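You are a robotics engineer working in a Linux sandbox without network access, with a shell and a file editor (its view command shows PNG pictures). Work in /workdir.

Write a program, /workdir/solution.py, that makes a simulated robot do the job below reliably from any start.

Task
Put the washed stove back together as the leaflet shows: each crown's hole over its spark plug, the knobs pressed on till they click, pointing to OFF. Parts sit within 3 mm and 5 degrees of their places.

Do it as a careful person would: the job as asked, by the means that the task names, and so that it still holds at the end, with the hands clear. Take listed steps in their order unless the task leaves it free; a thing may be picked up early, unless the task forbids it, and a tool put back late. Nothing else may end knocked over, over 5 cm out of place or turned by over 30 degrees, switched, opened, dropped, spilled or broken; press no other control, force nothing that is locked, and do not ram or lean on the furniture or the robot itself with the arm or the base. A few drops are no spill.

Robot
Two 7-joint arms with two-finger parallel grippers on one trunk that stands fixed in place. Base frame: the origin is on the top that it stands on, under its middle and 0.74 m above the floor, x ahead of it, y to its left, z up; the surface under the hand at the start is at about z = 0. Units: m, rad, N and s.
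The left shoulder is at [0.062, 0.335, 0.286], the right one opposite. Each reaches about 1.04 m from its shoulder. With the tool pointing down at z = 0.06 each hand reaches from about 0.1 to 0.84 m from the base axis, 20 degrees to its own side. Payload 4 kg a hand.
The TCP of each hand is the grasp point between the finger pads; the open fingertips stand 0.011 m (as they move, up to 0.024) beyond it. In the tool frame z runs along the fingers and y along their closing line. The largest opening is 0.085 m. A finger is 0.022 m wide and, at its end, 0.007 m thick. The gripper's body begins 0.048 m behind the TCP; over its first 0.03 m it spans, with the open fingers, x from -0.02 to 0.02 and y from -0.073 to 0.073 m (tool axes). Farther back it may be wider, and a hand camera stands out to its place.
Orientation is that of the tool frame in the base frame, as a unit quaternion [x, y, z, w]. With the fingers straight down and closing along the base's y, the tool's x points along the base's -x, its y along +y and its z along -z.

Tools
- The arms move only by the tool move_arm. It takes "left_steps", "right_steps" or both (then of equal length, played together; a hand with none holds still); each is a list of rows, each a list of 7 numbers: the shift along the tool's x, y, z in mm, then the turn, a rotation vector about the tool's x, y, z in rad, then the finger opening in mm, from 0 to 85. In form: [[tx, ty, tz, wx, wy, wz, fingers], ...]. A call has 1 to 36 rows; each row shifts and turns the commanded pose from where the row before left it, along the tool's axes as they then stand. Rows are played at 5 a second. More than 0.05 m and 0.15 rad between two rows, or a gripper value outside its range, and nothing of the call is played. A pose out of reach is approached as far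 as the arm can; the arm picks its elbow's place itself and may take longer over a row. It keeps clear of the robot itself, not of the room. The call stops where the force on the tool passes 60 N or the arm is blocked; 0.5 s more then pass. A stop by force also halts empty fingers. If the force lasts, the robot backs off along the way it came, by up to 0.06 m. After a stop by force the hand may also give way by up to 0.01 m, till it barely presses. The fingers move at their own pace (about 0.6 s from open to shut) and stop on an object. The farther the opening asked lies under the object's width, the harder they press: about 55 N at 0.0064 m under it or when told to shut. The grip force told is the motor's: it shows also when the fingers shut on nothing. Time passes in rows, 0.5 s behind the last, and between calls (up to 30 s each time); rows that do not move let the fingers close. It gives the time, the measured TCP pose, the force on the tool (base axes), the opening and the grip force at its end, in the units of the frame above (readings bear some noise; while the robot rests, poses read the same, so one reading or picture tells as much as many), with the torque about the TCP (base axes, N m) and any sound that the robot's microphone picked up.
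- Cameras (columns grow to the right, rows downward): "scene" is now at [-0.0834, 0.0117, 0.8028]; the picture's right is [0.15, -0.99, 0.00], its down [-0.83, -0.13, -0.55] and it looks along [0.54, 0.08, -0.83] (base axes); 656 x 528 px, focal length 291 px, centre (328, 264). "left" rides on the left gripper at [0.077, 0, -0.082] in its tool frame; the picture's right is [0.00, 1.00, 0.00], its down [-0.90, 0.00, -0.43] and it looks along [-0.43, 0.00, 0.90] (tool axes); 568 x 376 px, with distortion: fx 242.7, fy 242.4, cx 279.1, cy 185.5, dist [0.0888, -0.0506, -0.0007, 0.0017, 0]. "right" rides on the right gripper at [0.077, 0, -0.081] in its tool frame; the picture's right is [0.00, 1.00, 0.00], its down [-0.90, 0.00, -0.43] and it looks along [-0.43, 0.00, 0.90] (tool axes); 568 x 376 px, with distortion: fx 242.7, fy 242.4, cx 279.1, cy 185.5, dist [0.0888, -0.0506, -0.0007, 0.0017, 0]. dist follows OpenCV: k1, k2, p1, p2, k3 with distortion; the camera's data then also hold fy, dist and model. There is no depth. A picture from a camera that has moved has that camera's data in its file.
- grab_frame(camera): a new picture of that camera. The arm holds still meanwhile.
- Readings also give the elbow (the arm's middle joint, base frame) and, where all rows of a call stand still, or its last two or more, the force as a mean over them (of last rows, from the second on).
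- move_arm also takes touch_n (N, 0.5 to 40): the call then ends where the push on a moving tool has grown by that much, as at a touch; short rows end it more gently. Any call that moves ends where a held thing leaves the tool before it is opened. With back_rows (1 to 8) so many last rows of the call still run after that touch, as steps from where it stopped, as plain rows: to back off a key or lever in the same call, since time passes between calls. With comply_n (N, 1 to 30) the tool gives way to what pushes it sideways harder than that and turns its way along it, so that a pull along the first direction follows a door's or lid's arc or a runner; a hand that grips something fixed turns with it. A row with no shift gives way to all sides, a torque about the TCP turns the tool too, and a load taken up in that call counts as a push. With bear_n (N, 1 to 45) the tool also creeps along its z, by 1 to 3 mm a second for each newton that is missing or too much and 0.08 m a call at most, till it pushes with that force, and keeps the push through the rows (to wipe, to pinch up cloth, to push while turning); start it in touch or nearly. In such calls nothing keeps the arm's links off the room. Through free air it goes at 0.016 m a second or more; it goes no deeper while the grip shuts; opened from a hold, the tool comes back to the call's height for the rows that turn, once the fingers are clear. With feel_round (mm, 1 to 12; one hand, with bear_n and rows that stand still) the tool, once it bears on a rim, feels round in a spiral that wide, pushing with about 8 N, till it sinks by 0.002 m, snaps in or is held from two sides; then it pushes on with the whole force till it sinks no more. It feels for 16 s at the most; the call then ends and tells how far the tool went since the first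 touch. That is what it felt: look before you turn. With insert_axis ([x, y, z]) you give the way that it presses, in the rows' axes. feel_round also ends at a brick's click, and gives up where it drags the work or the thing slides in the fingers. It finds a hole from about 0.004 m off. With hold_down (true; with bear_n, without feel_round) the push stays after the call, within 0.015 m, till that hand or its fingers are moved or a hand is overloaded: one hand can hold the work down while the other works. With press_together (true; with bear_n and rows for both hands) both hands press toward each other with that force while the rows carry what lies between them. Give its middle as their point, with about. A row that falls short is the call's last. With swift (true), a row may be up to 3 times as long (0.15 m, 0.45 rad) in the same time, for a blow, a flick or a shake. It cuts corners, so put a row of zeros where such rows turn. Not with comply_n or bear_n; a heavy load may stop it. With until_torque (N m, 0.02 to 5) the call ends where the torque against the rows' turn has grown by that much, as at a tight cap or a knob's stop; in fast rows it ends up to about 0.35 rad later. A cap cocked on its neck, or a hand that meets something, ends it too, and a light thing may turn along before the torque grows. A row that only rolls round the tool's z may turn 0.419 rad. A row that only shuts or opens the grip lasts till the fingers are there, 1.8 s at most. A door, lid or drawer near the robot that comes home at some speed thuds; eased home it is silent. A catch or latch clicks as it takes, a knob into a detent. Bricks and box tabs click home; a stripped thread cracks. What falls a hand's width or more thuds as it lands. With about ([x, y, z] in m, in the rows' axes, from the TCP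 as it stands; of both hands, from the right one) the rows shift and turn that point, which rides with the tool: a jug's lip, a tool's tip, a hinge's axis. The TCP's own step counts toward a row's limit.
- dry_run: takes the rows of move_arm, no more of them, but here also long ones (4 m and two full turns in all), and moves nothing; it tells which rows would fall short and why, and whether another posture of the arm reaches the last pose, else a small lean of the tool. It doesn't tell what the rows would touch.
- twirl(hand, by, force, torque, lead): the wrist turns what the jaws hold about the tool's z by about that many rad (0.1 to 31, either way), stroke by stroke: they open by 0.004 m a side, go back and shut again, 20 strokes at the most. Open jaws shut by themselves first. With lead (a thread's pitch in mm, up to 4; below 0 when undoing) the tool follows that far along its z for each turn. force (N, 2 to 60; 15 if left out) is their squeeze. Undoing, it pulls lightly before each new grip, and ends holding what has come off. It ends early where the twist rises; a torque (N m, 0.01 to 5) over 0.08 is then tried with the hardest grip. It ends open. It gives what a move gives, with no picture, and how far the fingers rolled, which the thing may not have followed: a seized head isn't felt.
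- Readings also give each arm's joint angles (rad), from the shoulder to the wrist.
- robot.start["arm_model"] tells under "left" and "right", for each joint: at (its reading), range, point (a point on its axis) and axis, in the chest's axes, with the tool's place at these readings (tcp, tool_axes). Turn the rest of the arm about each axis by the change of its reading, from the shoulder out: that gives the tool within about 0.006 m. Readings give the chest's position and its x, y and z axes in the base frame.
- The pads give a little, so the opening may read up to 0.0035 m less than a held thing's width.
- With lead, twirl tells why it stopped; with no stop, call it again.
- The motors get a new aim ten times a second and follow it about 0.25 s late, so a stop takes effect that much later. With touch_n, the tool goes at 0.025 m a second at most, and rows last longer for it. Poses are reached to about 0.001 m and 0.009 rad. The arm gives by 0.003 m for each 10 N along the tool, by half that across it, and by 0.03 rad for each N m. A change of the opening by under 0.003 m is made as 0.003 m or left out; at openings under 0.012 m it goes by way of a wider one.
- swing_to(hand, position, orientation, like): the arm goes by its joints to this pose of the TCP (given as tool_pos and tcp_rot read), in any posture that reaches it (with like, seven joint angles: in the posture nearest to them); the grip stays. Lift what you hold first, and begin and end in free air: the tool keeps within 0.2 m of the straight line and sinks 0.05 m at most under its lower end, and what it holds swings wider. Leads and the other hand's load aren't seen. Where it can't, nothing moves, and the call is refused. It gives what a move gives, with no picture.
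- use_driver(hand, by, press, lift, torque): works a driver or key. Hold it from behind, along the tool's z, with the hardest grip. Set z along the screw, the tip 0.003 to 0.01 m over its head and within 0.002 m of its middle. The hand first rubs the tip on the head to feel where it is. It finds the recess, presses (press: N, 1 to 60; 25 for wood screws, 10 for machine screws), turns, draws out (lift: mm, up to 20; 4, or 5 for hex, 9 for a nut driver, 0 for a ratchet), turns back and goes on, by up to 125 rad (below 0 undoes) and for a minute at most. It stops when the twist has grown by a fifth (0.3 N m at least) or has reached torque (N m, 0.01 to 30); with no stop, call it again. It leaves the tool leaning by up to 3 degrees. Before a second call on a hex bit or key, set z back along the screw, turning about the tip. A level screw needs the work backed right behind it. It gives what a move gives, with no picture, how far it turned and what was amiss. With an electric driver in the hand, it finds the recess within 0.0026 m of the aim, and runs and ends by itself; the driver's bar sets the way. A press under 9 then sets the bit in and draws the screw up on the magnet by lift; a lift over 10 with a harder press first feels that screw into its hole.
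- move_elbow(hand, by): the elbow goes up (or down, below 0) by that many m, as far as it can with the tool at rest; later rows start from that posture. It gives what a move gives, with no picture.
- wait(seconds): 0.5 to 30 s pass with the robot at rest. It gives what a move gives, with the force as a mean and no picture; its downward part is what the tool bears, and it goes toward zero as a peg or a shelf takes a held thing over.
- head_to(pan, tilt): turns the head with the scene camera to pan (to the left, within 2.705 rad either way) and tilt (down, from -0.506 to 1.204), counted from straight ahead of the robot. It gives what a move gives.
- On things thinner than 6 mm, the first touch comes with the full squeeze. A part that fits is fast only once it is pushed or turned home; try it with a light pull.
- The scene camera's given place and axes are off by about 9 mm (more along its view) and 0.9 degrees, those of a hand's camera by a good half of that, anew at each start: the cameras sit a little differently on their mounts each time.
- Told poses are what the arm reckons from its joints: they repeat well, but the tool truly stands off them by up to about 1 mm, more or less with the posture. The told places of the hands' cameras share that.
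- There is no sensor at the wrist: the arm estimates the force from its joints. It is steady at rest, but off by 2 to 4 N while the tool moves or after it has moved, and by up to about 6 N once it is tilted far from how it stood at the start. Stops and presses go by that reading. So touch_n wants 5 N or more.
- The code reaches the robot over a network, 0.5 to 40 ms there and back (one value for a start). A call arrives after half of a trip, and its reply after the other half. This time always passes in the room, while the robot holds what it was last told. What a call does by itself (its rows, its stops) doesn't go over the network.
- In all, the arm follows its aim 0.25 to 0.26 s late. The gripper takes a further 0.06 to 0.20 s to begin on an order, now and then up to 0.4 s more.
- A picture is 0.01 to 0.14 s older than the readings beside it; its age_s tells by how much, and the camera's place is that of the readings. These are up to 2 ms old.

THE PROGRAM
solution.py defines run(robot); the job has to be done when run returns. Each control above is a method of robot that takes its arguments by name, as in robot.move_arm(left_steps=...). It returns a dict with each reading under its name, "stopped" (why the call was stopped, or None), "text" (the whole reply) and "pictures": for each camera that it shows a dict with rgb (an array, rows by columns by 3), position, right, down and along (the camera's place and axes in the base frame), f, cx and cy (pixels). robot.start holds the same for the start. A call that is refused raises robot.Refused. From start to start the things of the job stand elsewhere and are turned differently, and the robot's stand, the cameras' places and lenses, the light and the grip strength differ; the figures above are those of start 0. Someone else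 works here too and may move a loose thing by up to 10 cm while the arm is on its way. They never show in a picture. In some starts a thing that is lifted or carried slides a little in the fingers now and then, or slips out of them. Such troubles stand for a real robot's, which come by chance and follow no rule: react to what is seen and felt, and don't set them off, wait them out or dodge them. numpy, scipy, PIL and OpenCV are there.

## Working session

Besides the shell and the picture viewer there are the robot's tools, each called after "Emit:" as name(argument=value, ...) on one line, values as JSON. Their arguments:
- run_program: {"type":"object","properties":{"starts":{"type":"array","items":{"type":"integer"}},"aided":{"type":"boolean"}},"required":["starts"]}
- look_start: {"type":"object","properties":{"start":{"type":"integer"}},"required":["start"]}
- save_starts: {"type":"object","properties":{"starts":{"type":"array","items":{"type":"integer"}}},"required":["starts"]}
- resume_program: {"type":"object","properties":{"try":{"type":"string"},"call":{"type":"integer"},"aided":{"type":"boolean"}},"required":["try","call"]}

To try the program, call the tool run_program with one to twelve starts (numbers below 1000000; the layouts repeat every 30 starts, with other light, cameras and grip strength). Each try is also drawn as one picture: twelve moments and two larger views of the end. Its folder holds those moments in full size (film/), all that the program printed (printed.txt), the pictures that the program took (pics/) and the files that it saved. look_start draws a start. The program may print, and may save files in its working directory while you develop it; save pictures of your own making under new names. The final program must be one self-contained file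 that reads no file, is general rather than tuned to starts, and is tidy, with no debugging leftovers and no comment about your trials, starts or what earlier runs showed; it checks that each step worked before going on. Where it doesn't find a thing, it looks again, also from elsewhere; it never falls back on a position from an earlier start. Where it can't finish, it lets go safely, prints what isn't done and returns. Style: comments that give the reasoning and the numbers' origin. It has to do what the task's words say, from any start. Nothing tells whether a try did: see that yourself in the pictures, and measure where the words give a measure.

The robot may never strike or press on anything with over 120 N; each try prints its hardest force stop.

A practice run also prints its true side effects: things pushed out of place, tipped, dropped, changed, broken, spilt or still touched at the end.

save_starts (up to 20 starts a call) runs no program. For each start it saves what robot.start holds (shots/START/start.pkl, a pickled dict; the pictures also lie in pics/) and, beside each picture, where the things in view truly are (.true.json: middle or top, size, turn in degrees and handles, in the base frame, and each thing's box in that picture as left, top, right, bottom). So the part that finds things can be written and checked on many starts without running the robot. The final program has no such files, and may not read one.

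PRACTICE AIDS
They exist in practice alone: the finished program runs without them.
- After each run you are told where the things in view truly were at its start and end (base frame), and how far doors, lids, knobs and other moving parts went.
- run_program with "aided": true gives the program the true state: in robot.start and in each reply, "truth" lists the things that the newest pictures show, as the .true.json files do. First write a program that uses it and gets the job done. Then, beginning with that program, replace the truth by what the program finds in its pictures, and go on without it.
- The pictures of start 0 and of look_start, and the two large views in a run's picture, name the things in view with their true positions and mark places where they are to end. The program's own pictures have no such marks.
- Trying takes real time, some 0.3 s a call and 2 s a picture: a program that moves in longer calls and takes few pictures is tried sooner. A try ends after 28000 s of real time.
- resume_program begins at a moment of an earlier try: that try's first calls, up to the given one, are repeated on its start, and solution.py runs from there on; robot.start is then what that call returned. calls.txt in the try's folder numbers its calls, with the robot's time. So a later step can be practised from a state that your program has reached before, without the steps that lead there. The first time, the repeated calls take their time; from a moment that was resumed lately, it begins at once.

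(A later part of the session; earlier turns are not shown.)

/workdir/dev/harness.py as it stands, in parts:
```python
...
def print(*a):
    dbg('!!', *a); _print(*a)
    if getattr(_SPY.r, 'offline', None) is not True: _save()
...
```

Emit:
run_program(starts=[122,125,143,144,147,148,149,1237,4568,20709,300012,777014])

```text
start 122: the program ran to its end; ended at 525 s after 273 calls; force stops 0; side effects: none; picture: runs/021_start122/film.png
truly, at the start (base frame, m): table stove middle [0.374, 0.191, 0.045], turned -89.0 degrees; stove ring middle [0.294, 0.617, 0.019], turned -86.0 degrees; large stove crown middle [0.357, 0.489, 0.027], turned -11.0 degrees; centre stove cap middle [0.538, 0.481, 0.018], turned -86.0 degrees; large trivet middle [0.477, 0.605, 0.037], turned -76.0 degrees; small stove crown middle [0.349, -0.094, 0.019], turned 96.0 degrees; small stove cap middle [0.275, -0.09, 0.018], turned -90.0 degrees; small trivet middle [0.523, -0.095, 0.037], turned 173.0 degrees; medium stove crown middle [0.365, -0.175, 0.02], turned 60.0 degrees; medium stove cap middle [0.275, -0.18, 0.018], turned -90.0 degrees; medium trivet middle [0.535, -0.257, 0.036], turned -115.0 degrees; stove knob middle [0.362, -0.307, 0.018], turned -13.0 degrees; stove knob middle [0.217, -0.3, 0.019], turned -70.0 degrees; teal trivet board middle [0.385, -0.17, 0.009], turned -90.0 degrees; stove leaflet middle [0.64, 0.19, 0.133], turned -90.0 degrees
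truly, at the end (base frame, m): table stove middle [0.374, 0.191, 0.045], turned -89.0 degrees; stove ring middle [0.404, 0.312, 0.099], turned -146.0 degrees; large stove crown middle [0.404, 0.312, 0.092], turned -49.0 degrees; centre stove cap middle [0.404, 0.311, 0.112], turned -146.0 degrees; large trivet middle [0.404, 0.311, 0.095], turned -179.0 degrees; small stove crown middle [0.406, 0.179, 0.084], turned 41.0 degrees; small stove cap middle [0.407, 0.18, 0.096], turned -60.0 degrees; small trivet middle [0.406, 0.18, 0.095], turned -179.0 degrees; medium stove crown middle [0.409, 0.058, 0.085], turned -19.0 degrees; medium stove cap middle [0.409, 0.058, 0.098], turned -60.0 degrees; medium trivet middle [0.408, 0.058, 0.095], turned -89.0 degrees; stove knob middle [0.28, 0.056, 0.082], turned -89.0 degrees; stove knob middle [0.276, 0.309, 0.082], turned -89.0 degrees; stove knob middle [0.278, 0.177, 0.082], turned -89.0 degrees; teal burner board middle [0.398, 0.558, 0.009], turned -86.0 degrees; yellow t-shirt middle [0.173, -0.5, 0.022], its own corners (two of the hem, then the upper outer ends) [[0.224, -0.476, 0.003], [0.169, -0.506, 0.002], [0.141, -0.438, 0.001], [0.217, -0.615, 0.001]], the middle of its top edge [0.128, -0.535, 0.002], 22% lying open
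the stove is put together

start 125: the program ran to its end; ended at 430 s after 242 calls; force stops 0; side effects: none; picture: runs/021_start125/film.png
truly, at the start (base frame, m): table stove middle [0.351, 0.097, 0.045], turned -88.0 degrees; stove ring middle [0.291, 0.526, 0.019], turned -92.0 degrees; large stove crown middle [0.341, 0.392, 0.027], turned -17.0 degrees; centre stove cap middle [0.52, 0.366, 0.018], turned -92.0 degrees; large trivet middle [0.529, 0.526, 0.036], turned 42.0 degrees; small stove crown middle [0.387, -0.188, 0.019], turned -89.0 degrees; small stove cap middle [0.276, -0.205, 0.018], turned -94.0 degrees; small trivet middle [0.484, -0.23, 0.037], turned -109.0 degrees; medium stove crown middle [0.359, -0.297, 0.02], turned 56.0 degrees; medium stove cap middle [0.269, -0.295, 0.018], turned -94.0 degrees; medium trivet middle [0.492, -0.394, 0.037], turned 49.0 degrees; stove knob middle [0.246, 0.386, 0.022], turned -67.0 degrees; stove knob middle [0.35, -0.398, 0.022], turned 38.0 degrees; stove knob middle [0.287, -0.391, 0.022], turned -163.0 degrees; stove leaflet middle [0.609, 0.071, 0.133], turned -89.0 degrees; teal trivet board middle [0.38, -0.293, 0.009], turned -94.0 degrees
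truly, at the end (base frame, m): table stove middle [0.351, 0.097, 0.045], turned -88.0 degrees; stove ring middle [0.379, 0.218, 0.099], turned -151.0 degrees; large stove crown middle [0.379, 0.219, 0.092], turned -49.0 degrees; centre stove cap middle [0.38, 0.218, 0.112], turned 149.0 degrees; large trivet middle [0.379, 0.218, 0.095], turned 2.0 degrees; small stove crown middle [0.383, 0.087, 0.084], turned 42.0 degrees; small stove cap middle [0.384, 0.087, 0.096], turned -78.0 degrees; small trivet middle [0.383, 0.087, 0.095], turned -88.0 degrees; medium stove cap middle [0.387, -0.034, 0.098], turned -63.0 degrees; medium trivet middle [0.388, -0.034, 0.095], turned 91.0 degrees; stove knob middle [0.251, 0.214, 0.082], turned -88.0 degrees; stove knob middle [0.255, 0.082, 0.082], turned -88.0 degrees; stove knob middle [0.259, -0.039, 0.082], turned -88.0 degrees; yellow t-shirt middle [0.174, -0.6, 0.022], its own corners (two of the hem, then the upper outer ends) [[0.224, -0.576, 0.003], [0.169, -0.606, 0.002], [0.141, -0.538, 0.001], [0.217, -0.715, 0.001]], the middle of its top edge [0.128, -0.635, 0.002], 22% lying open; teal burner board middle [0.389, 0.456, 0.009], turned -92.0 degrees; towel middle [0.179, 0.796, 0.024], its own corners [[0.228, 0.734, 0.02], [0.117, 0.678, 0.004], [0.186, 0.742, 0.064], [0.291, 0.967, 0.001]], 24% lying open
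knob: it isn't where it was
the stove is put together

start 143: the program ran to its end; ended at 579 s after 304 calls; force stops 0; side effects: none; picture: runs/021_start143/film.png
truly, at the start (base frame, m): table stove middle [0.369, 0.092, 0.045], turned -86.0 degrees; stove ring middle [0.285, 0.516, 0.019], turned -90.0 degrees; large stove crown middle [0.34, 0.384, 0.027], turned -15.0 degrees; centre stove cap middle [0.52, 0.365, 0.018], turned -90.0 degrees; large trivet middle [0.472, 0.579, 0.037], turned -24.0 degrees; small stove crown middle [0.34, -0.182, 0.019], turned 88.0 degrees; small stove cap middle [0.275, -0.19, 0.018], turned -90.0 degrees; small trivet middle [0.485, -0.2, 0.037], turned -105.0 degrees; medium stove crown middle [0.365, -0.275, 0.02], turned 60.0 degrees; medium stove cap middle [0.275, -0.28, 0.018], turned -90.0 degrees; medium trivet middle [0.527, -0.398, 0.034], turned 78.0 degrees; stove knob middle [0.385, -0.356, 0.022], turned 74.0 degrees; stove knob middle [0.207, -0.381, 0.018], turned -153.0 degrees; teal trivet board middle [0.385, -0.27, 0.009], turned -90.0 degrees; stove leaflet middle [0.64, 0.09, 0.133], turned -90.0 degrees
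truly, at the end (base frame, m): table stove middle [0.369, 0.092, 0.045], turned -86.0 degrees; stove ring middle [0.393, 0.214, 0.099], turned -145.0 degrees; large stove crown middle [0.392, 0.215, 0.092], turned -46.0 degrees; centre stove cap middle [0.393, 0.214, 0.112], turned 155.0 degrees; large trivet middle [0.393, 0.215, 0.095], turned -86.0 degrees; small stove crown middle [0.401, 0.082, 0.084], turned 45.0 degrees; small stove cap middle [0.401, 0.083, 0.096], turned -96.0 degrees; small trivet middle [0.402, 0.081, 0.095], turned -86.0 degrees; medium stove crown middle [0.41, -0.039, 0.085], turned -16.0 degrees; medium stove cap middle [0.41, -0.039, 0.098], turned -72.0 degrees; medium trivet middle [0.41, -0.039, 0.095], turned -176.0 degrees; stove knob middle [0.265, 0.205, 0.082], turned -86.0 degrees; stove knob middle [0.274, 0.073, 0.082], turned -86.0 degrees; stove knob middle [0.282, -0.048, 0.082], turned -86.0 degrees; yellow t-shirt middle [0.174, -0.6, 0.022], its own corners (two of the hem, then the upper outer ends) [[0.224, -0.576, 0.003], [0.169, -0.606, 0.002], [0.141, -0.538, 0.001], [0.217, -0.715, 0.001]], the middle of its top edge [0.128, -0.635, 0.002], 22% lying open; teal burner board middle [0.385, 0.45, 0.009], turned -90.0 degrees
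medium trivet: it slipped out of the fingers
the stove is put together

start 144: the program ran to its end; ended at 476 s after 253 calls; force stops 0; side effects: none; picture: runs/021_start144/film.png
truly, at the start (base frame, m): table stove middle [0.305, 0.146, 0.045], turned -88.0 degrees; stove ring middle [0.236, 0.566, 0.019], turned -89.0 degrees; large stove crown middle [0.294, 0.435, 0.027], turned -14.0 degrees; centre stove cap middle [0.474, 0.42, 0.018], turned -89.0 degrees; large trivet middle [0.517, 0.569, 0.035], turned -70.0 degrees; small stove crown middle [0.312, -0.125, 0.019], turned 52.0 degrees; small stove cap middle [0.225, -0.14, 0.018], turned -90.0 degrees; small trivet middle [0.435, -0.15, 0.037], turned -105.0 degrees; medium stove crown middle [0.315, -0.225, 0.02], turned 60.0 degrees; medium stove cap middle [0.225, -0.23, 0.018], turned -90.0 degrees; medium trivet middle [0.448, -0.316, 0.037], turned -101.0 degrees; stove knob middle [0.005, 0.411, 0.014], turned -43.0 degrees; stove knob middle [0.289, -0.301, 0.022], turned -22.0 degrees; stove knob middle [0.225, -0.315, 0.022], turned -40.0 degrees; teal trivet board middle [0.335, -0.22, 0.009], turned -90.0 degrees; stove leaflet middle [0.598, 0.136, 0.133], turned -90.0 degrees
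truly, at the end (base frame, m): table stove middle [0.305, 0.146, 0.045], turned -88.0 degrees; stove ring middle [0.332, 0.269, 0.099], turned -162.0 degrees; large stove crown middle [0.333, 0.268, 0.092], turned -47.0 degrees; centre stove cap middle [0.333, 0.268, 0.112], turned 153.0 degrees; large trivet middle [0.333, 0.268, 0.095], turned -177.0 degrees; small stove crown middle [0.338, 0.135, 0.084], turned 42.0 degrees; small stove cap middle [0.338, 0.137, 0.096], turned -72.0 degrees; small trivet middle [0.338, 0.135, 0.095], turned -88.0 degrees; medium stove crown middle [0.343, 0.015, 0.085], turned -18.0 degrees; medium stove cap middle [0.343, 0.014, 0.098], turned -72.0 degrees; medium trivet middle [0.344, 0.014, 0.095], turned -88.0 degrees; stove knob middle [0.21, 0.13, 0.082], turned -87.0 degrees; stove knob middle [0.215, 0.009, 0.082], turned -88.0 degrees; stove knob middle [0.204, 0.262, 0.082], turned -88.0 degrees; teal burner board middle [0.337, 0.502, 0.009], turned -89.0 degrees; yellow t-shirt middle [0.123, -0.55, 0.022], its own corners (two of the hem, then the upper outer ends) [[0.174, -0.526, 0.003], [0.119, -0.556, 0.002], [0.091, -0.488, 0.001], [0.167, -0.665, 0.001]], the middle of its top edge [0.078, -0.585, 0.002], 22% lying open
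the stove is put together

start 147: the program ran to its end; ended at 507 s after 271 calls; force stops 0; side effects: none; picture: runs/021_start147/film.png
truly, at the start (base frame, m): table stove middle [0.308, 0.135, 0.045], turned -92.0 degrees; stove ring middle [0.232, 0.568, 0.019], turned -91.0 degrees; large stove crown middle [0.285, 0.436, 0.027], turned -16.0 degrees; centre stove cap middle [0.465, 0.414, 0.018], turned -91.0 degrees; large trivet middle [0.454, 0.617, 0.035], turned 27.0 degrees; small stove crown middle [0.315, -0.14, 0.019], turned -110.0 degrees; small stove cap middle [0.225, -0.14, 0.018], turned -90.0 degrees; small trivet middle [0.435, -0.15, 0.037], turned -105.0 degrees; medium stove crown middle [0.315, -0.225, 0.02], turned 60.0 degrees; medium stove cap middle [0.225, -0.23, 0.018], turned -90.0 degrees; medium trivet middle [0.478, -0.354, 0.034], turned -111.0 degrees; stove knob middle [0.019, 0.424, 0.014], turned 1.0 degrees; stove knob middle [0.291, -0.316, 0.022], turned 108.0 degrees; stove knob middle [0.225, -0.315, 0.022], turned -40.0 degrees; teal trivet board middle [0.335, -0.22, 0.009], turned -90.0 degrees; stove leaflet middle [0.59, 0.14, 0.133], turned -90.0 degrees
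truly, at the end (base frame, m): table stove middle [0.308, 0.135, 0.045], turned -92.0 degrees; stove ring middle [0.343, 0.254, 0.099], turned -151.0 degrees; large stove crown middle [0.343, 0.253, 0.092], turned -52.0 degrees; centre stove cap middle [0.343, 0.254, 0.112], turned -167.0 degrees; large trivet middle [0.343, 0.255, 0.095], turned -91.0 degrees; small stove crown middle [0.34, 0.122, 0.084], turned 39.0 degrees; small stove cap middle [0.34, 0.123, 0.096], turned -92.0 degrees; small trivet middle [0.34, 0.121, 0.095], turned -92.0 degrees; medium stove crown middle [0.337, 0.001, 0.085], turned -22.0 degrees; medium stove cap middle [0.336, 0.001, 0.098], turned -85.0 degrees; medium trivet middle [0.336, 0.002, 0.095], turned -92.0 degrees; stove knob middle [0.211, 0.126, 0.082], turned -92.0 degrees; stove knob middle [0.215, 0.258, 0.082], turned -91.0 degrees; stove knob middle [0.208, 0.005, 0.082], turned -92.0 degrees; teal burner board middle [0.331, 0.501, 0.009], turned -91.0 degrees; yellow t-shirt middle [0.123, -0.55, 0.022], its own corners (two of the hem, then the upper outer ends) [[0.174, -0.526, 0.003], [0.119, -0.556, 0.002], [0.091, -0.488, 0.001], [0.167, -0.665, 0.001]], the middle of its top edge [0.078, -0.585, 0.002], 22% lying open
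the stove is put together

start 148: the program ran to its end; ended at 595 s after 313 calls; force stops 0; side effects: none; picture: runs/021_start148/film.png
truly, at the start (base frame, m): table stove middle [0.308, 0.131, 0.045], turned -90.0 degrees; stove ring middle [0.26, 0.592, 0.019], turned -95.0 degrees; large stove crown middle [0.303, 0.456, 0.027], turned -20.0 degrees; centre stove cap middle [0.48, 0.419, 0.018], turned -95.0 degrees; large trivet middle [0.496, 0.555, 0.037], turned 142.0 degrees; small stove crown middle [0.319, -0.143, 0.019], turned -111.0 degrees; small stove cap middle [0.229, -0.141, 0.018], turned -91.0 degrees; small trivet middle [0.485, -0.172, 0.037], turned -153.0 degrees; medium stove crown middle [0.337, -0.272, 0.02], turned -107.0 degrees; medium stove cap middle [0.227, -0.231, 0.018], turned -91.0 degrees; medium trivet middle [0.455, -0.354, 0.035], turned -8.0 degrees; stove knob middle [0.059, 0.448, 0.014], turned -162.0 degrees; stove knob middle [0.306, -0.354, 0.02], turned 23.0 degrees; stove knob middle [0.172, -0.336, 0.022], turned 100.0 degrees; stove leaflet middle [0.59, 0.14, 0.133], turned -90.0 degrees; teal trivet board middle [0.337, -0.224, 0.009], turned -91.0 degrees
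truly, at the end (base frame, m): table stove middle [0.308, 0.131, 0.045], turned -90.0 degrees; stove ring middle [0.34, 0.252, 0.099], turned -171.0 degrees; large stove crown middle [0.341, 0.252, 0.092], turned -51.0 degrees; centre stove cap middle [0.341, 0.251, 0.112], turned 168.0 degrees; large trivet middle [0.341, 0.251, 0.095], turned 90.0 degrees; small stove cap middle [0.34, 0.121, 0.096], turned -91.0 degrees; small trivet middle [0.34, 0.119, 0.095], turned -90.0 degrees; medium stove crown middle [0.339, -0.002, 0.085], turned -20.0 degrees; medium stove cap middle [0.339, -0.003, 0.098], turned -84.0 degrees; medium trivet middle [0.339, -0.003, 0.095], turned 89.0 degrees; stove knob middle [0.211, -0.002, 0.082], turned -90.0 degrees; stove knob middle [0.212, 0.251, 0.082], turned -90.0 degrees; stove knob middle [0.212, 0.119, 0.082], turned -90.0 degrees; teal burner board middle [0.354, 0.517, 0.009], turned -95.0 degrees; yellow t-shirt middle [0.123, -0.55, 0.022], its own corners (two of the hem, then the upper outer ends) [[0.174, -0.526, 0.003], [0.119, -0.556, 0.002], [0.091, -0.488, 0.001], [0.167, -0.665, 0.001]], the middle of its top edge [0.078, -0.585, 0.002], 22% lying open; towel middle [0.129, 0.846, 0.024], its own corners [[0.178, 0.784, 0.02], [0.067, 0.728, 0.004], [0.136, 0.792, 0.064], [0.241, 1.017, 0.001]], 24% lying open
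centre cap: it slipped out of the fingers
medium trivet: it slipped out of the fingers
the stove is put together

start 149: the program ran to its end; ended at 526 s after 284 calls; force stops 0; side effects: none; picture: runs/021_start149/film.png
truly, at the start (base frame, m): table stove middle [0.375, 0.04, 0.045], turned -90.0 degrees; stove ring middle [0.291, 0.474, 0.019], turned -91.0 degrees; large stove crown middle [0.345, 0.342, 0.027], turned -16.0 degrees; centre stove cap middle [0.525, 0.321, 0.018], turned -91.0 degrees; large trivet middle [0.471, 0.517, 0.037], turned -44.0 degrees; small stove crown middle [0.376, -0.217, 0.019], turned 87.0 degrees; small stove cap middle [0.269, -0.233, 0.018], turned -93.0 degrees; small trivet middle [0.478, -0.254, 0.037], turned -108.0 degrees; medium stove crown middle [0.354, -0.323, 0.02], turned 57.0 degrees; medium stove cap middle [0.264, -0.323, 0.018], turned -93.0 degrees; medium trivet middle [0.48, -0.452, 0.036], turned 174.0 degrees; stove knob middle [0.21, 0.353, 0.018], turned -52.0 degrees; stove knob middle [0.3, -0.439, 0.022], turned 46.0 degrees; stove knob middle [0.24, -0.39, 0.022], turned 89.0 degrees; stove leaflet middle [0.634, 0.044, 0.133], turned -91.0 degrees; teal trivet board middle [0.375, -0.319, 0.009], turned -93.0 degrees
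truly, at the end (base frame, m): table stove middle [0.375, 0.04, 0.045], turned -90.0 degrees; stove ring middle [0.407, 0.16, 0.099], turned -150.0 degrees; large stove crown middle [0.407, 0.161, 0.092], turned -50.0 degrees; centre stove cap middle [0.407, 0.16, 0.112], turned 179.0 degrees; large trivet middle [0.407, 0.161, 0.095], turned -90.0 degrees; small stove crown middle [0.406, 0.028, 0.084], turned 39.0 degrees; small stove cap middle [0.405, 0.029, 0.096], turned -108.0 degrees; small trivet middle [0.408, 0.029, 0.095], turned -90.0 degrees; medium stove crown middle [0.407, -0.093, 0.085], turned -20.0 degrees; medium stove cap middle [0.407, -0.093, 0.098], turned -86.0 degrees; medium trivet middle [0.407, -0.094, 0.095], turned -90.0 degrees; stove knob middle [0.279, 0.16, 0.082], turned -90.0 degrees; stove knob middle [0.279, 0.028, 0.082], turned -90.0 degrees; stove knob middle [0.279, -0.093, 0.082], turned -90.0 degrees; yellow t-shirt middle [0.173, -0.65, 0.022], its own corners (two of the hem, then the upper outer ends) [[0.224, -0.627, 0.003], [0.169, -0.656, 0.002], [0.141, -0.588, 0.001], [0.217, -0.765, 0.001]], the middle of its top edge [0.128, -0.685, 0.002], 22% lying open; towel middle [0.179, 0.746, 0.024], its own corners [[0.229, 0.684, 0.02], [0.118, 0.628, 0.004], [0.186, 0.692, 0.064], [0.291, 0.917, 0.001]], 24% lying open
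medium cap: it slipped out of the fingers
the stove is put together

start 1237: the program ran to its end; ended at 585 s after 311 calls; force stops 0; side effects: none; picture: runs/021_start1237/film.png
truly, at the start (base frame, m): table stove middle [0.311, 0.093, 0.045], turned -94.0 degrees; stove ring middle [0.225, 0.517, 0.019], turned -88.0 degrees; large stove crown middle [0.283, 0.387, 0.027], turned -13.0 degrees; centre stove cap middle [0.464, 0.373, 0.018], turned -88.0 degrees; large trivet middle [0.399, 0.604, 0.035], turned 159.0 degrees; small stove crown middle [0.345, -0.213, 0.019], turned -33.0 degrees; small stove cap middle [0.24, -0.193, 0.018], turned -93.0 degrees; small trivet middle [0.449, -0.213, 0.037], turned -108.0 degrees; medium stove crown middle [0.347, -0.314, 0.02], turned -98.0 degrees; medium stove cap middle [0.235, -0.283, 0.018], turned -93.0 degrees; medium trivet middle [0.478, -0.351, 0.037], turned -93.0 degrees; stove knob middle [0.155, 0.393, 0.019], turned 19.0 degrees; stove knob middle [0.329, -0.399, 0.022], turned 159.0 degrees; stove knob middle [0.212, -0.367, 0.022], turned -178.0 degrees; stove leaflet middle [0.59, 0.09, 0.133], turned -90.0 degrees; teal trivet board middle [0.346, -0.278, 0.009], turned -93.0 degrees
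truly, at the end (base frame, m): table stove middle [0.311, 0.093, 0.045], turned -94.0 degrees; stove ring middle [0.353, 0.211, 0.099], turned 162.0 degrees; large stove crown middle [0.352, 0.211, 0.092], turned -54.0 degrees; centre stove cap middle [0.351, 0.211, 0.112], turned -108.0 degrees; large trivet middle [0.353, 0.21, 0.095], turned 86.0 degrees; small stove crown middle [0.342, 0.079, 0.084], turned 36.0 degrees; small stove cap middle [0.342, 0.08, 0.096], turned -82.0 degrees; small trivet middle [0.343, 0.079, 0.095], turned -94.0 degrees; medium stove cap middle [0.334, -0.042, 0.098], turned -70.0 degrees; medium trivet middle [0.334, -0.042, 0.095], turned -94.0 degrees; stove knob middle [0.215, 0.088, 0.082], turned -94.0 degrees; stove knob middle [0.224, 0.22, 0.082], turned -94.0 degrees; stove knob middle [0.206, -0.032, 0.082], turned -94.0 degrees; teal burner board middle [0.326, 0.455, 0.009], turned -88.0 degrees; yellow t-shirt middle [0.124, -0.6, 0.022], its own corners (two of the hem, then the upper outer ends) [[0.174, -0.576, 0.003], [0.119, -0.606, 0.002], [0.091, -0.538, 0.001], [0.167, -0.715, 0.001]], the middle of its top edge [0.078, -0.635, 0.002], 22% lying open; towel middle [0.129, 0.796, 0.024], its own corners [[0.178, 0.734, 0.02], [0.067, 0.678, 0.004], [0.136, 0.742, 0.064], [0.241, 0.967, 0.001]], 24% lying open
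medium trivet: it slipped out of the fingers
medium trivet: it slipped out of the fingers
knob: the two looks at it disagree
the stove is put together

start 4568: the program ran to its end; ended at 494 s after 270 calls; force stops 0; side effects: none; picture: runs/021_start4568/film.png
truly, at the start (base frame, m): table stove middle [0.358, 0.092, 0.045], turned -93.0 degrees; stove ring middle [0.29, 0.532, 0.019], turned -88.0 degrees; large stove crown middle [0.351, 0.402, 0.027], turned -13.0 degrees; centre stove cap middle [0.531, 0.391, 0.018], turned -88.0 degrees; large trivet middle [0.49, 0.565, 0.037], turned -178.0 degrees; small stove crown middle [0.365, -0.19, 0.019], turned -110.0 degrees; small stove cap middle [0.275, -0.19, 0.018], turned -90.0 degrees; small trivet middle [0.485, -0.2, 0.037], turned -105.0 degrees; medium stove crown middle [0.365, -0.275, 0.02], turned 60.0 degrees; medium stove cap middle [0.275, -0.28, 0.018], turned -90.0 degrees; medium trivet middle [0.508, -0.403, 0.035], turned -52.0 degrees; stove knob middle [0.17, 0.387, 0.014], turned -162.0 degrees; stove knob middle [0.356, -0.38, 0.022], turned -178.0 degrees; stove knob middle [0.275, -0.365, 0.022], turned -40.0 degrees; stove leaflet middle [0.631, 0.109, 0.133], turned -88.0 degrees; teal trivet board middle [0.385, -0.27, 0.009], turned -90.0 degrees
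truly, at the end (base frame, m): table stove middle [0.358, 0.092, 0.045], turned -93.0 degrees; stove ring middle [0.396, 0.21, 0.099], turned -151.0 degrees; large stove crown middle [0.396, 0.209, 0.092], turned -53.0 degrees; centre stove cap middle [0.396, 0.209, 0.112], turned -106.0 degrees; large trivet middle [0.398, 0.21, 0.095], turned 87.0 degrees; small stove crown middle [0.389, 0.078, 0.084], turned 37.0 degrees; small stove cap middle [0.389, 0.079, 0.096], turned -79.0 degrees; small trivet middle [0.39, 0.078, 0.095], turned -93.0 degrees; medium stove cap middle [0.381, -0.043, 0.098], turned -63.0 degrees; medium trivet middle [0.382, -0.043, 0.095], turned -3.0 degrees; stove knob middle [0.269, 0.217, 0.082], turned -93.0 degrees; stove knob middle [0.261, 0.086, 0.082], turned -93.0 degrees; stove knob middle [0.254, -0.035, 0.082], turned -93.0 degrees; yellow t-shirt middle [0.173, -0.6, 0.022], its own corners (two of the hem, then the upper outer ends) [[0.224, -0.577, 0.003], [0.169, -0.606, 0.002], [0.141, -0.538, 0.001], [0.217, -0.715, 0.001]], the middle of its top edge [0.128, -0.635, 0.002], 22% lying open; teal burner board middle [0.393, 0.47, 0.009], turned -88.0 degrees; towel middle [0.179, 0.796, 0.024], its own corners [[0.229, 0.734, 0.02], [0.118, 0.678, 0.004], [0.186, 0.742, 0.064], [0.291, 0.967, 0.001]], 24% lying open
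knob: it isn't where it was
the stove is put together

start 20709: the program ran to its end; ended at 437 s after 241 calls; force stops 0; side effects: none; picture: runs/021_start20709/film.png
truly, at the start (base frame, m): table stove middle [0.367, 0.087, 0.045], turned -91.0 degrees; stove ring middle [0.284, 0.523, 0.019], turned -93.0 degrees; large stove crown middle [0.331, 0.388, 0.027], turned -18.0 degrees; centre stove cap middle [0.509, 0.358, 0.018], turned -93.0 degrees; large trivet middle [0.544, 0.531, 0.035], turned 143.0 degrees; small stove crown middle [0.365, -0.19, 0.019], turned -110.0 degrees; small stove cap middle [0.275, -0.19, 0.018], turned -90.0 degrees; small trivet middle [0.485, -0.2, 0.037], turned -105.0 degrees; medium stove crown middle [0.365, -0.275, 0.02], turned 60.0 degrees; medium stove cap middle [0.275, -0.28, 0.018], turned -90.0 degrees; medium trivet middle [0.468, -0.4, 0.037], turned -2.0 degrees; stove knob middle [0.235, 0.384, 0.022], turned -68.0 degrees; stove knob middle [0.368, -0.392, 0.022], turned 179.0 degrees; stove knob middle [0.288, -0.388, 0.022], turned -10.0 degrees; stove leaflet middle [0.64, 0.09, 0.133], turned -90.0 degrees; teal trivet board middle [0.385, -0.27, 0.009], turned -90.0 degrees
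truly, at the end (base frame, m): table stove middle [0.367, 0.087, 0.045], turned -91.0 degrees; stove ring middle [0.401, 0.208, 0.099], turned -154.0 degrees; large stove crown middle [0.402, 0.208, 0.092], turned -51.0 degrees; centre stove cap middle [0.403, 0.207, 0.112], turned 175.0 degrees; large trivet middle [0.402, 0.207, 0.095], turned 90.0 degrees; small stove crown middle [0.399, 0.075, 0.084], turned 39.0 degrees; small stove cap middle [0.4, 0.075, 0.096], turned -92.0 degrees; small trivet middle [0.399, 0.075, 0.095], turned -91.0 degrees; medium stove crown middle [0.397, -0.046, 0.085], turned -21.0 degrees; medium stove cap middle [0.397, -0.046, 0.098], turned -62.0 degrees; medium trivet middle [0.398, -0.046, 0.095], turned 89.0 degrees; stove knob middle [0.273, 0.209, 0.082], turned -91.0 degrees; stove knob middle [0.271, 0.077, 0.082], turned -91.0 degrees; stove knob middle [0.269, -0.044, 0.082], turned -91.0 degrees; yellow t-shirt middle [0.173, -0.6, 0.022], its own corners (two of the hem, then the upper outer ends) [[0.224, -0.577, 0.003], [0.169, -0.606, 0.002], [0.141, -0.538, 0.001], [0.217, -0.715, 0.001]], the middle of its top edge [0.128, -0.635, 0.002], 22% lying open; teal burner board middle [0.38, 0.451, 0.009], turned -93.0 degrees
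the stove is put together

start 300012: the program ran to its end; ended at 446 s after 242 calls; force stops 0; side effects: none; picture: runs/021_start300012/film.png
truly, at the start (base frame, m): table stove middle [0.374, 0.149, 0.045], turned -90.0 degrees; stove ring middle [0.289, 0.588, 0.019], turned -91.0 degrees; large stove crown middle [0.341, 0.455, 0.027], turned -16.0 degrees; centre stove cap middle [0.52, 0.432, 0.018], turned -91.0 degrees; large trivet middle [0.523, 0.606, 0.035], turned -156.0 degrees; small stove crown middle [0.365, -0.14, 0.019], turned -110.0 degrees; small stove cap middle [0.275, -0.14, 0.018], turned -90.0 degrees; small trivet middle [0.485, -0.15, 0.037], turned -105.0 degrees; medium stove crown middle [0.365, -0.225, 0.02], turned 60.0 degrees; medium stove cap middle [0.275, -0.23, 0.018], turned -90.0 degrees; medium trivet middle [0.498, -0.358, 0.035], turned -25.0 degrees; stove knob middle [0.246, 0.448, 0.022], turned -66.0 degrees; stove knob middle [0.341, -0.352, 0.02], turned 144.0 degrees; stove knob middle [0.239, -0.296, 0.022], turned 108.0 degrees; teal trivet board middle [0.385, -0.22, 0.009], turned -90.0 degrees; stove leaflet middle [0.641, 0.153, 0.133], turned -89.0 degrees
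truly, at the end (base frame, m): table stove middle [0.374, 0.149, 0.045], turned -90.0 degrees; stove ring middle [0.406, 0.27, 0.099], turned -152.0 degrees; large stove crown middle [0.406, 0.27, 0.092], turned -50.0 degrees; centre stove cap middle [0.407, 0.271, 0.112], turned 180.0 degrees; large trivet middle [0.407, 0.27, 0.095], turned 90.0 degrees; small stove crown middle [0.406, 0.138, 0.084], turned 40.0 degrees; small stove cap middle [0.406, 0.139, 0.096], turned -75.0 degrees; small trivet middle [0.406, 0.137, 0.095], turned -90.0 degrees; medium stove crown middle [0.406, 0.016, 0.085], turned -20.0 degrees; medium stove cap middle [0.406, 0.016, 0.098], turned -69.0 degrees; medium trivet middle [0.406, 0.017, 0.095], turned 0.0 degrees; stove knob middle [0.278, 0.27, 0.082], turned -90.0 degrees; stove knob middle [0.278, 0.017, 0.082], turned -90.0 degrees; stove knob middle [0.278, 0.138, 0.082], turned -90.0 degrees; teal burner board middle [0.387, 0.52, 0.009], turned -91.0 degrees; yellow t-shirt middle [0.173, -0.55, 0.022], its own corners (two of the hem, then the upper outer ends) [[0.224, -0.526, 0.003], [0.169, -0.556, 0.002], [0.141, -0.488, 0.001], [0.217, -0.665, 0.001]], the middle of its top edge [0.128, -0.585, 0.002], 22% lying open
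the stove is put together

start 777014: the program ran to its end; ended at 473 s after 258 calls; force stops 0; side effects: none; picture: runs/021_start777014/film.png
truly, at the start (base frame, m): table stove middle [0.381, 0.084, 0.045], turned -91.0 degrees; stove ring middle [0.279, 0.543, 0.019], turned -90.0 degrees; large stove crown middle [0.333, 0.411, 0.027], turned -15.0 degrees; centre stove cap middle [0.513, 0.391, 0.018], turned -90.0 degrees; large trivet middle [0.531, 0.573, 0.035], turned 137.0 degrees; small stove crown middle [0.365, -0.19, 0.019], turned -110.0 degrees; small stove cap middle [0.275, -0.19, 0.018], turned -90.0 degrees; small trivet middle [0.485, -0.2, 0.037], turned -105.0 degrees; medium stove crown middle [0.365, -0.275, 0.02], turned 60.0 degrees; medium stove cap middle [0.275, -0.28, 0.018], turned -90.0 degrees; medium trivet middle [0.52, -0.401, 0.034], turned 117.0 degrees; stove knob middle [0.206, 0.398, 0.02], turned -162.0 degrees; stove knob middle [0.355, -0.36, 0.022], turned -125.0 degrees; stove knob middle [0.263, -0.361, 0.022], turned 74.0 degrees; stove leaflet middle [0.647, 0.105, 0.133], turned -90.0 degrees; teal trivet board middle [0.385, -0.27, 0.009], turned -90.0 degrees
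truly, at the end (base frame, m): table stove middle [0.381, 0.085, 0.045], turned -91.0 degrees; stove ring middle [0.415, 0.203, 0.099], turned -152.0 degrees; large stove crown middle [0.415, 0.203, 0.092], turned -51.0 degrees; centre stove cap middle [0.415, 0.202, 0.112], turned -105.0 degrees; large trivet middle [0.416, 0.204, 0.095], turned 89.0 degrees; small stove crown middle [0.413, 0.072, 0.084], turned 39.0 degrees; small stove cap middle [0.414, 0.072, 0.096], turned -106.0 degrees; small trivet middle [0.414, 0.071, 0.095], turned -91.0 degrees; medium stove crown middle [0.411, -0.049, 0.085], turned -21.0 degrees; medium stove cap middle [0.411, -0.049, 0.098], turned -61.0 degrees; medium trivet middle [0.412, -0.049, 0.095], turned 179.0 degrees; stove knob middle [0.287, 0.206, 0.082], turned -91.0 degrees; stove knob middle [0.283, -0.047, 0.082], turned -91.0 degrees; stove knob middle [0.285, 0.074, 0.082], turned -91.0 degrees; yellow t-shirt middle [0.174, -0.6, 0.022], its own corners (two of the hem, then the upper outer ends) [[0.224, -0.576, 0.003], [0.169, -0.606, 0.002], [0.141, -0.538, 0.001], [0.217, -0.715, 0.001]], the middle of its top edge [0.128, -0.635, 0.002], 22% lying open; teal burner board middle [0.379, 0.477, 0.009], turned -90.0 degrees
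the stove is put together
```

```bash
cd /workdir; cp solution.py dev/solution_021.py; cat > dev/end021.py <<'E'
import numpy as np
# stove x y yaw | ring, Lcrown, Ccap, Ltriv, Scrown, Scap, Striv, Mcrown, Mcap, Mtriv, 3 knobs  (x y yaw; - = hidden)
D='''122 374 191 -89|404 312 0|404 312 -49|404 311 0|404 311 -179|406 179 41|407 180 0|406 180 -179|409 58 -19|409 58 0|408 58 -89|276 309 -89|278 177 -89|280 56 -89
125 351 97 -88|379 218 0|379 219 -49|380 218 0|379 218 2|383 87 42|384 87 0|383 87 -88|-|387 -34 0|388 -34 91|251 214 -88|255 82 -88|259 -39 -88
143 369 92 -86|393 214 0|392 215 -46|393 214 0|393 215 -86|401 82 45|401 83 0|402 81 -86|410 -39 -16|410 -39 0|410 -39 -176|265 205 -86|274 73 -86|282 -48 -86
144 305 146 -88|332 269 0|333 268 -47|333 268 0|333 268 -177|338 135 42|338 137 0|338 135 -88|343 15 -18|343 14 0|344 14 -88|204 262 -88|210 130 -87|215 9 -88
147 308 135 -92|343 254 0|343 253 -52|343 254 0|343 255 -91|340 122 39|340 123 0|340 121 -92|337 1 -22|336 1 0|336 2 -92|215 258 -91|211 126 -92|208 5 -92
148 308 131 -90|340 252 0|341 252 -51|341 251 0|341 251 90|-|340 121 0|340 119 -90|339 -2 -20|339 -3 0|339 -3 89|212 251 -90|212 119 -90|211 -2 -90
149 375 40 -90|407 160 0|407 161 -50|407 160 0|407 161 -90|406 28 39|405 29 0|408 29 -90|407 -93 -20|407 -93 0|407 -94 -90|279 160 -90|279 28 -90|279 -93 -90
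1237 311 93 -94|353 211 0|352 211 -54|351 211 0|353 210 86|342 79 36|342 80 0|343 79 -94|-|334 -42 0|334 -42 -94|224 220 -94|215 88 -94|206 -32 -94
4568 358 92 -93|396 210 0|396 209 -53|396 209 0|398 210 87|389 78 37|389 79 0|390 78 -93|-|381 -43 0|382 -43 -3|269 217 -93|261 86 -93|254 -35 -93
20709 367 87 -91|401 208 0|402 208 -51|403 207 0|402 207 90|399 75 39|400 75 0|399 75 -91|397 -46 -21|397 -46 0|398 -46 89|273 209 -91|271 77 -91|269 -44 -91
300012 374 149 -90|406 270 0|406 270 -50|407 271 0|407 270 90|406 138 40|406 139 0|406 137 -90|406 16 -20|406 16 0|406 17 0|278 270 -90|278 138 -90|278 17 -90
777014 381 85 -91|415 203 0|415 203 -51|415 202 0|416 204 89|413 72 39|414 72 0|414 71 -91|411 -49 -21|411 -49 0|412 -49 179|287 206 -91|285 74 -91|283 -47 -91'''
P=[('ring',132,None,0),('Lcrown',132,-50,360),('Ccap',132,None,0),('Ltriv',132,0,90),('Scrown',0,40,360),('Scap',0,None,0),('Striv',0,0,90),('Mcrown',-121,-20,360),('Mcap',-121,None,0),('Mtriv',-121,0,90),('k',132,-90,360),('k',0,-90,360),('k',-121,-90,360)]
for l in D.split('\n'):
    f=l.split('|'); s,x,y,yaw=map(float,f[0].split()); a=np.radians(yaw+90); R=np.array([[np.cos(a),-np.sin(a)],[np.sin(a),np.cos(a)]]); o=np.array([x,y])+R@(32.3,-12); E=[];A=[]
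    for (n,by,an,per),t in zip(P,f[1:]):
        if t=='-': continue
        px,py,h=map(float,t.split()); E.append((np.linalg.norm((px,py)-o-R@(-128*(n=='k'),by)),n))
        if per: A.append(abs((h-yaw-90-an+per/2)%per-per/2))
    print(int(s),'worst %.1f mm (%s)'%max(E),'worst %.0f deg'%max(A))
E
python3 dev/end021.py; grep -c -i -E "snap|click" runs/021_start*/calls.txt; head -5 runs/021_start122/calls.txt | cut -c1-250; cat runs/021_start*/printed.txt | sort | uniq -c; cmp solution.py runs/021_start122/solution.py && echo same
```

```text
122 worst 0.8 mm (Mtriv) worst 0 deg
125 worst 1.2 mm (Mcap) worst 1 deg
143 worst 1.3 mm (Lcrown) worst 1 deg
144 worst 2.2 mm (ring) worst 1 deg
147 worst 1.9 mm (Ltriv) worst 1 deg
148 worst 2.0 mm (Scap) worst 1 deg
149 worst 2.5 mm (Scap) worst 1 deg
1237 worst 1.5 mm (ring) worst 0 deg
4568 worst 2.3 mm (Mcap) worst 0 deg
20709 worst 1.7 mm (Ccap) worst 1 deg
300012 worst 2.1 mm (Ccap) worst 0 deg
777014 worst 2.4 mm (Ccap) worst 0 deg
runs/021_start122/calls.txt:0
runs/021_start1237/calls.txt:0
runs/021_start125/calls.txt:0
runs/021_start143/calls.txt:0
runs/021_start144/calls.txt:0
runs/021_start147/calls.txt:0
runs/021_start148/calls.txt:0
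runs/021_start149/calls.txt:0
runs/021_start20709/calls.txt:0
runs/021_start300012/calls.txt:0
runs/021_start4568/calls.txt:0
runs/021_start777014/calls.txt:0
1 0.8 s move_arm
2 8.9 s swing_to
3 9.6 s move_arm
4 17.2 s swing_to
5 20.4 s move_arm
      1 centre cap: it slipped out of the fingers
      2 knob: it isn't where it was
      1 knob: the two looks at it disagree
      1 medium cap: it slipped out of the fingers
      4 medium trivet: it slipped out of the fingers
     12 the stove is put together
same
```

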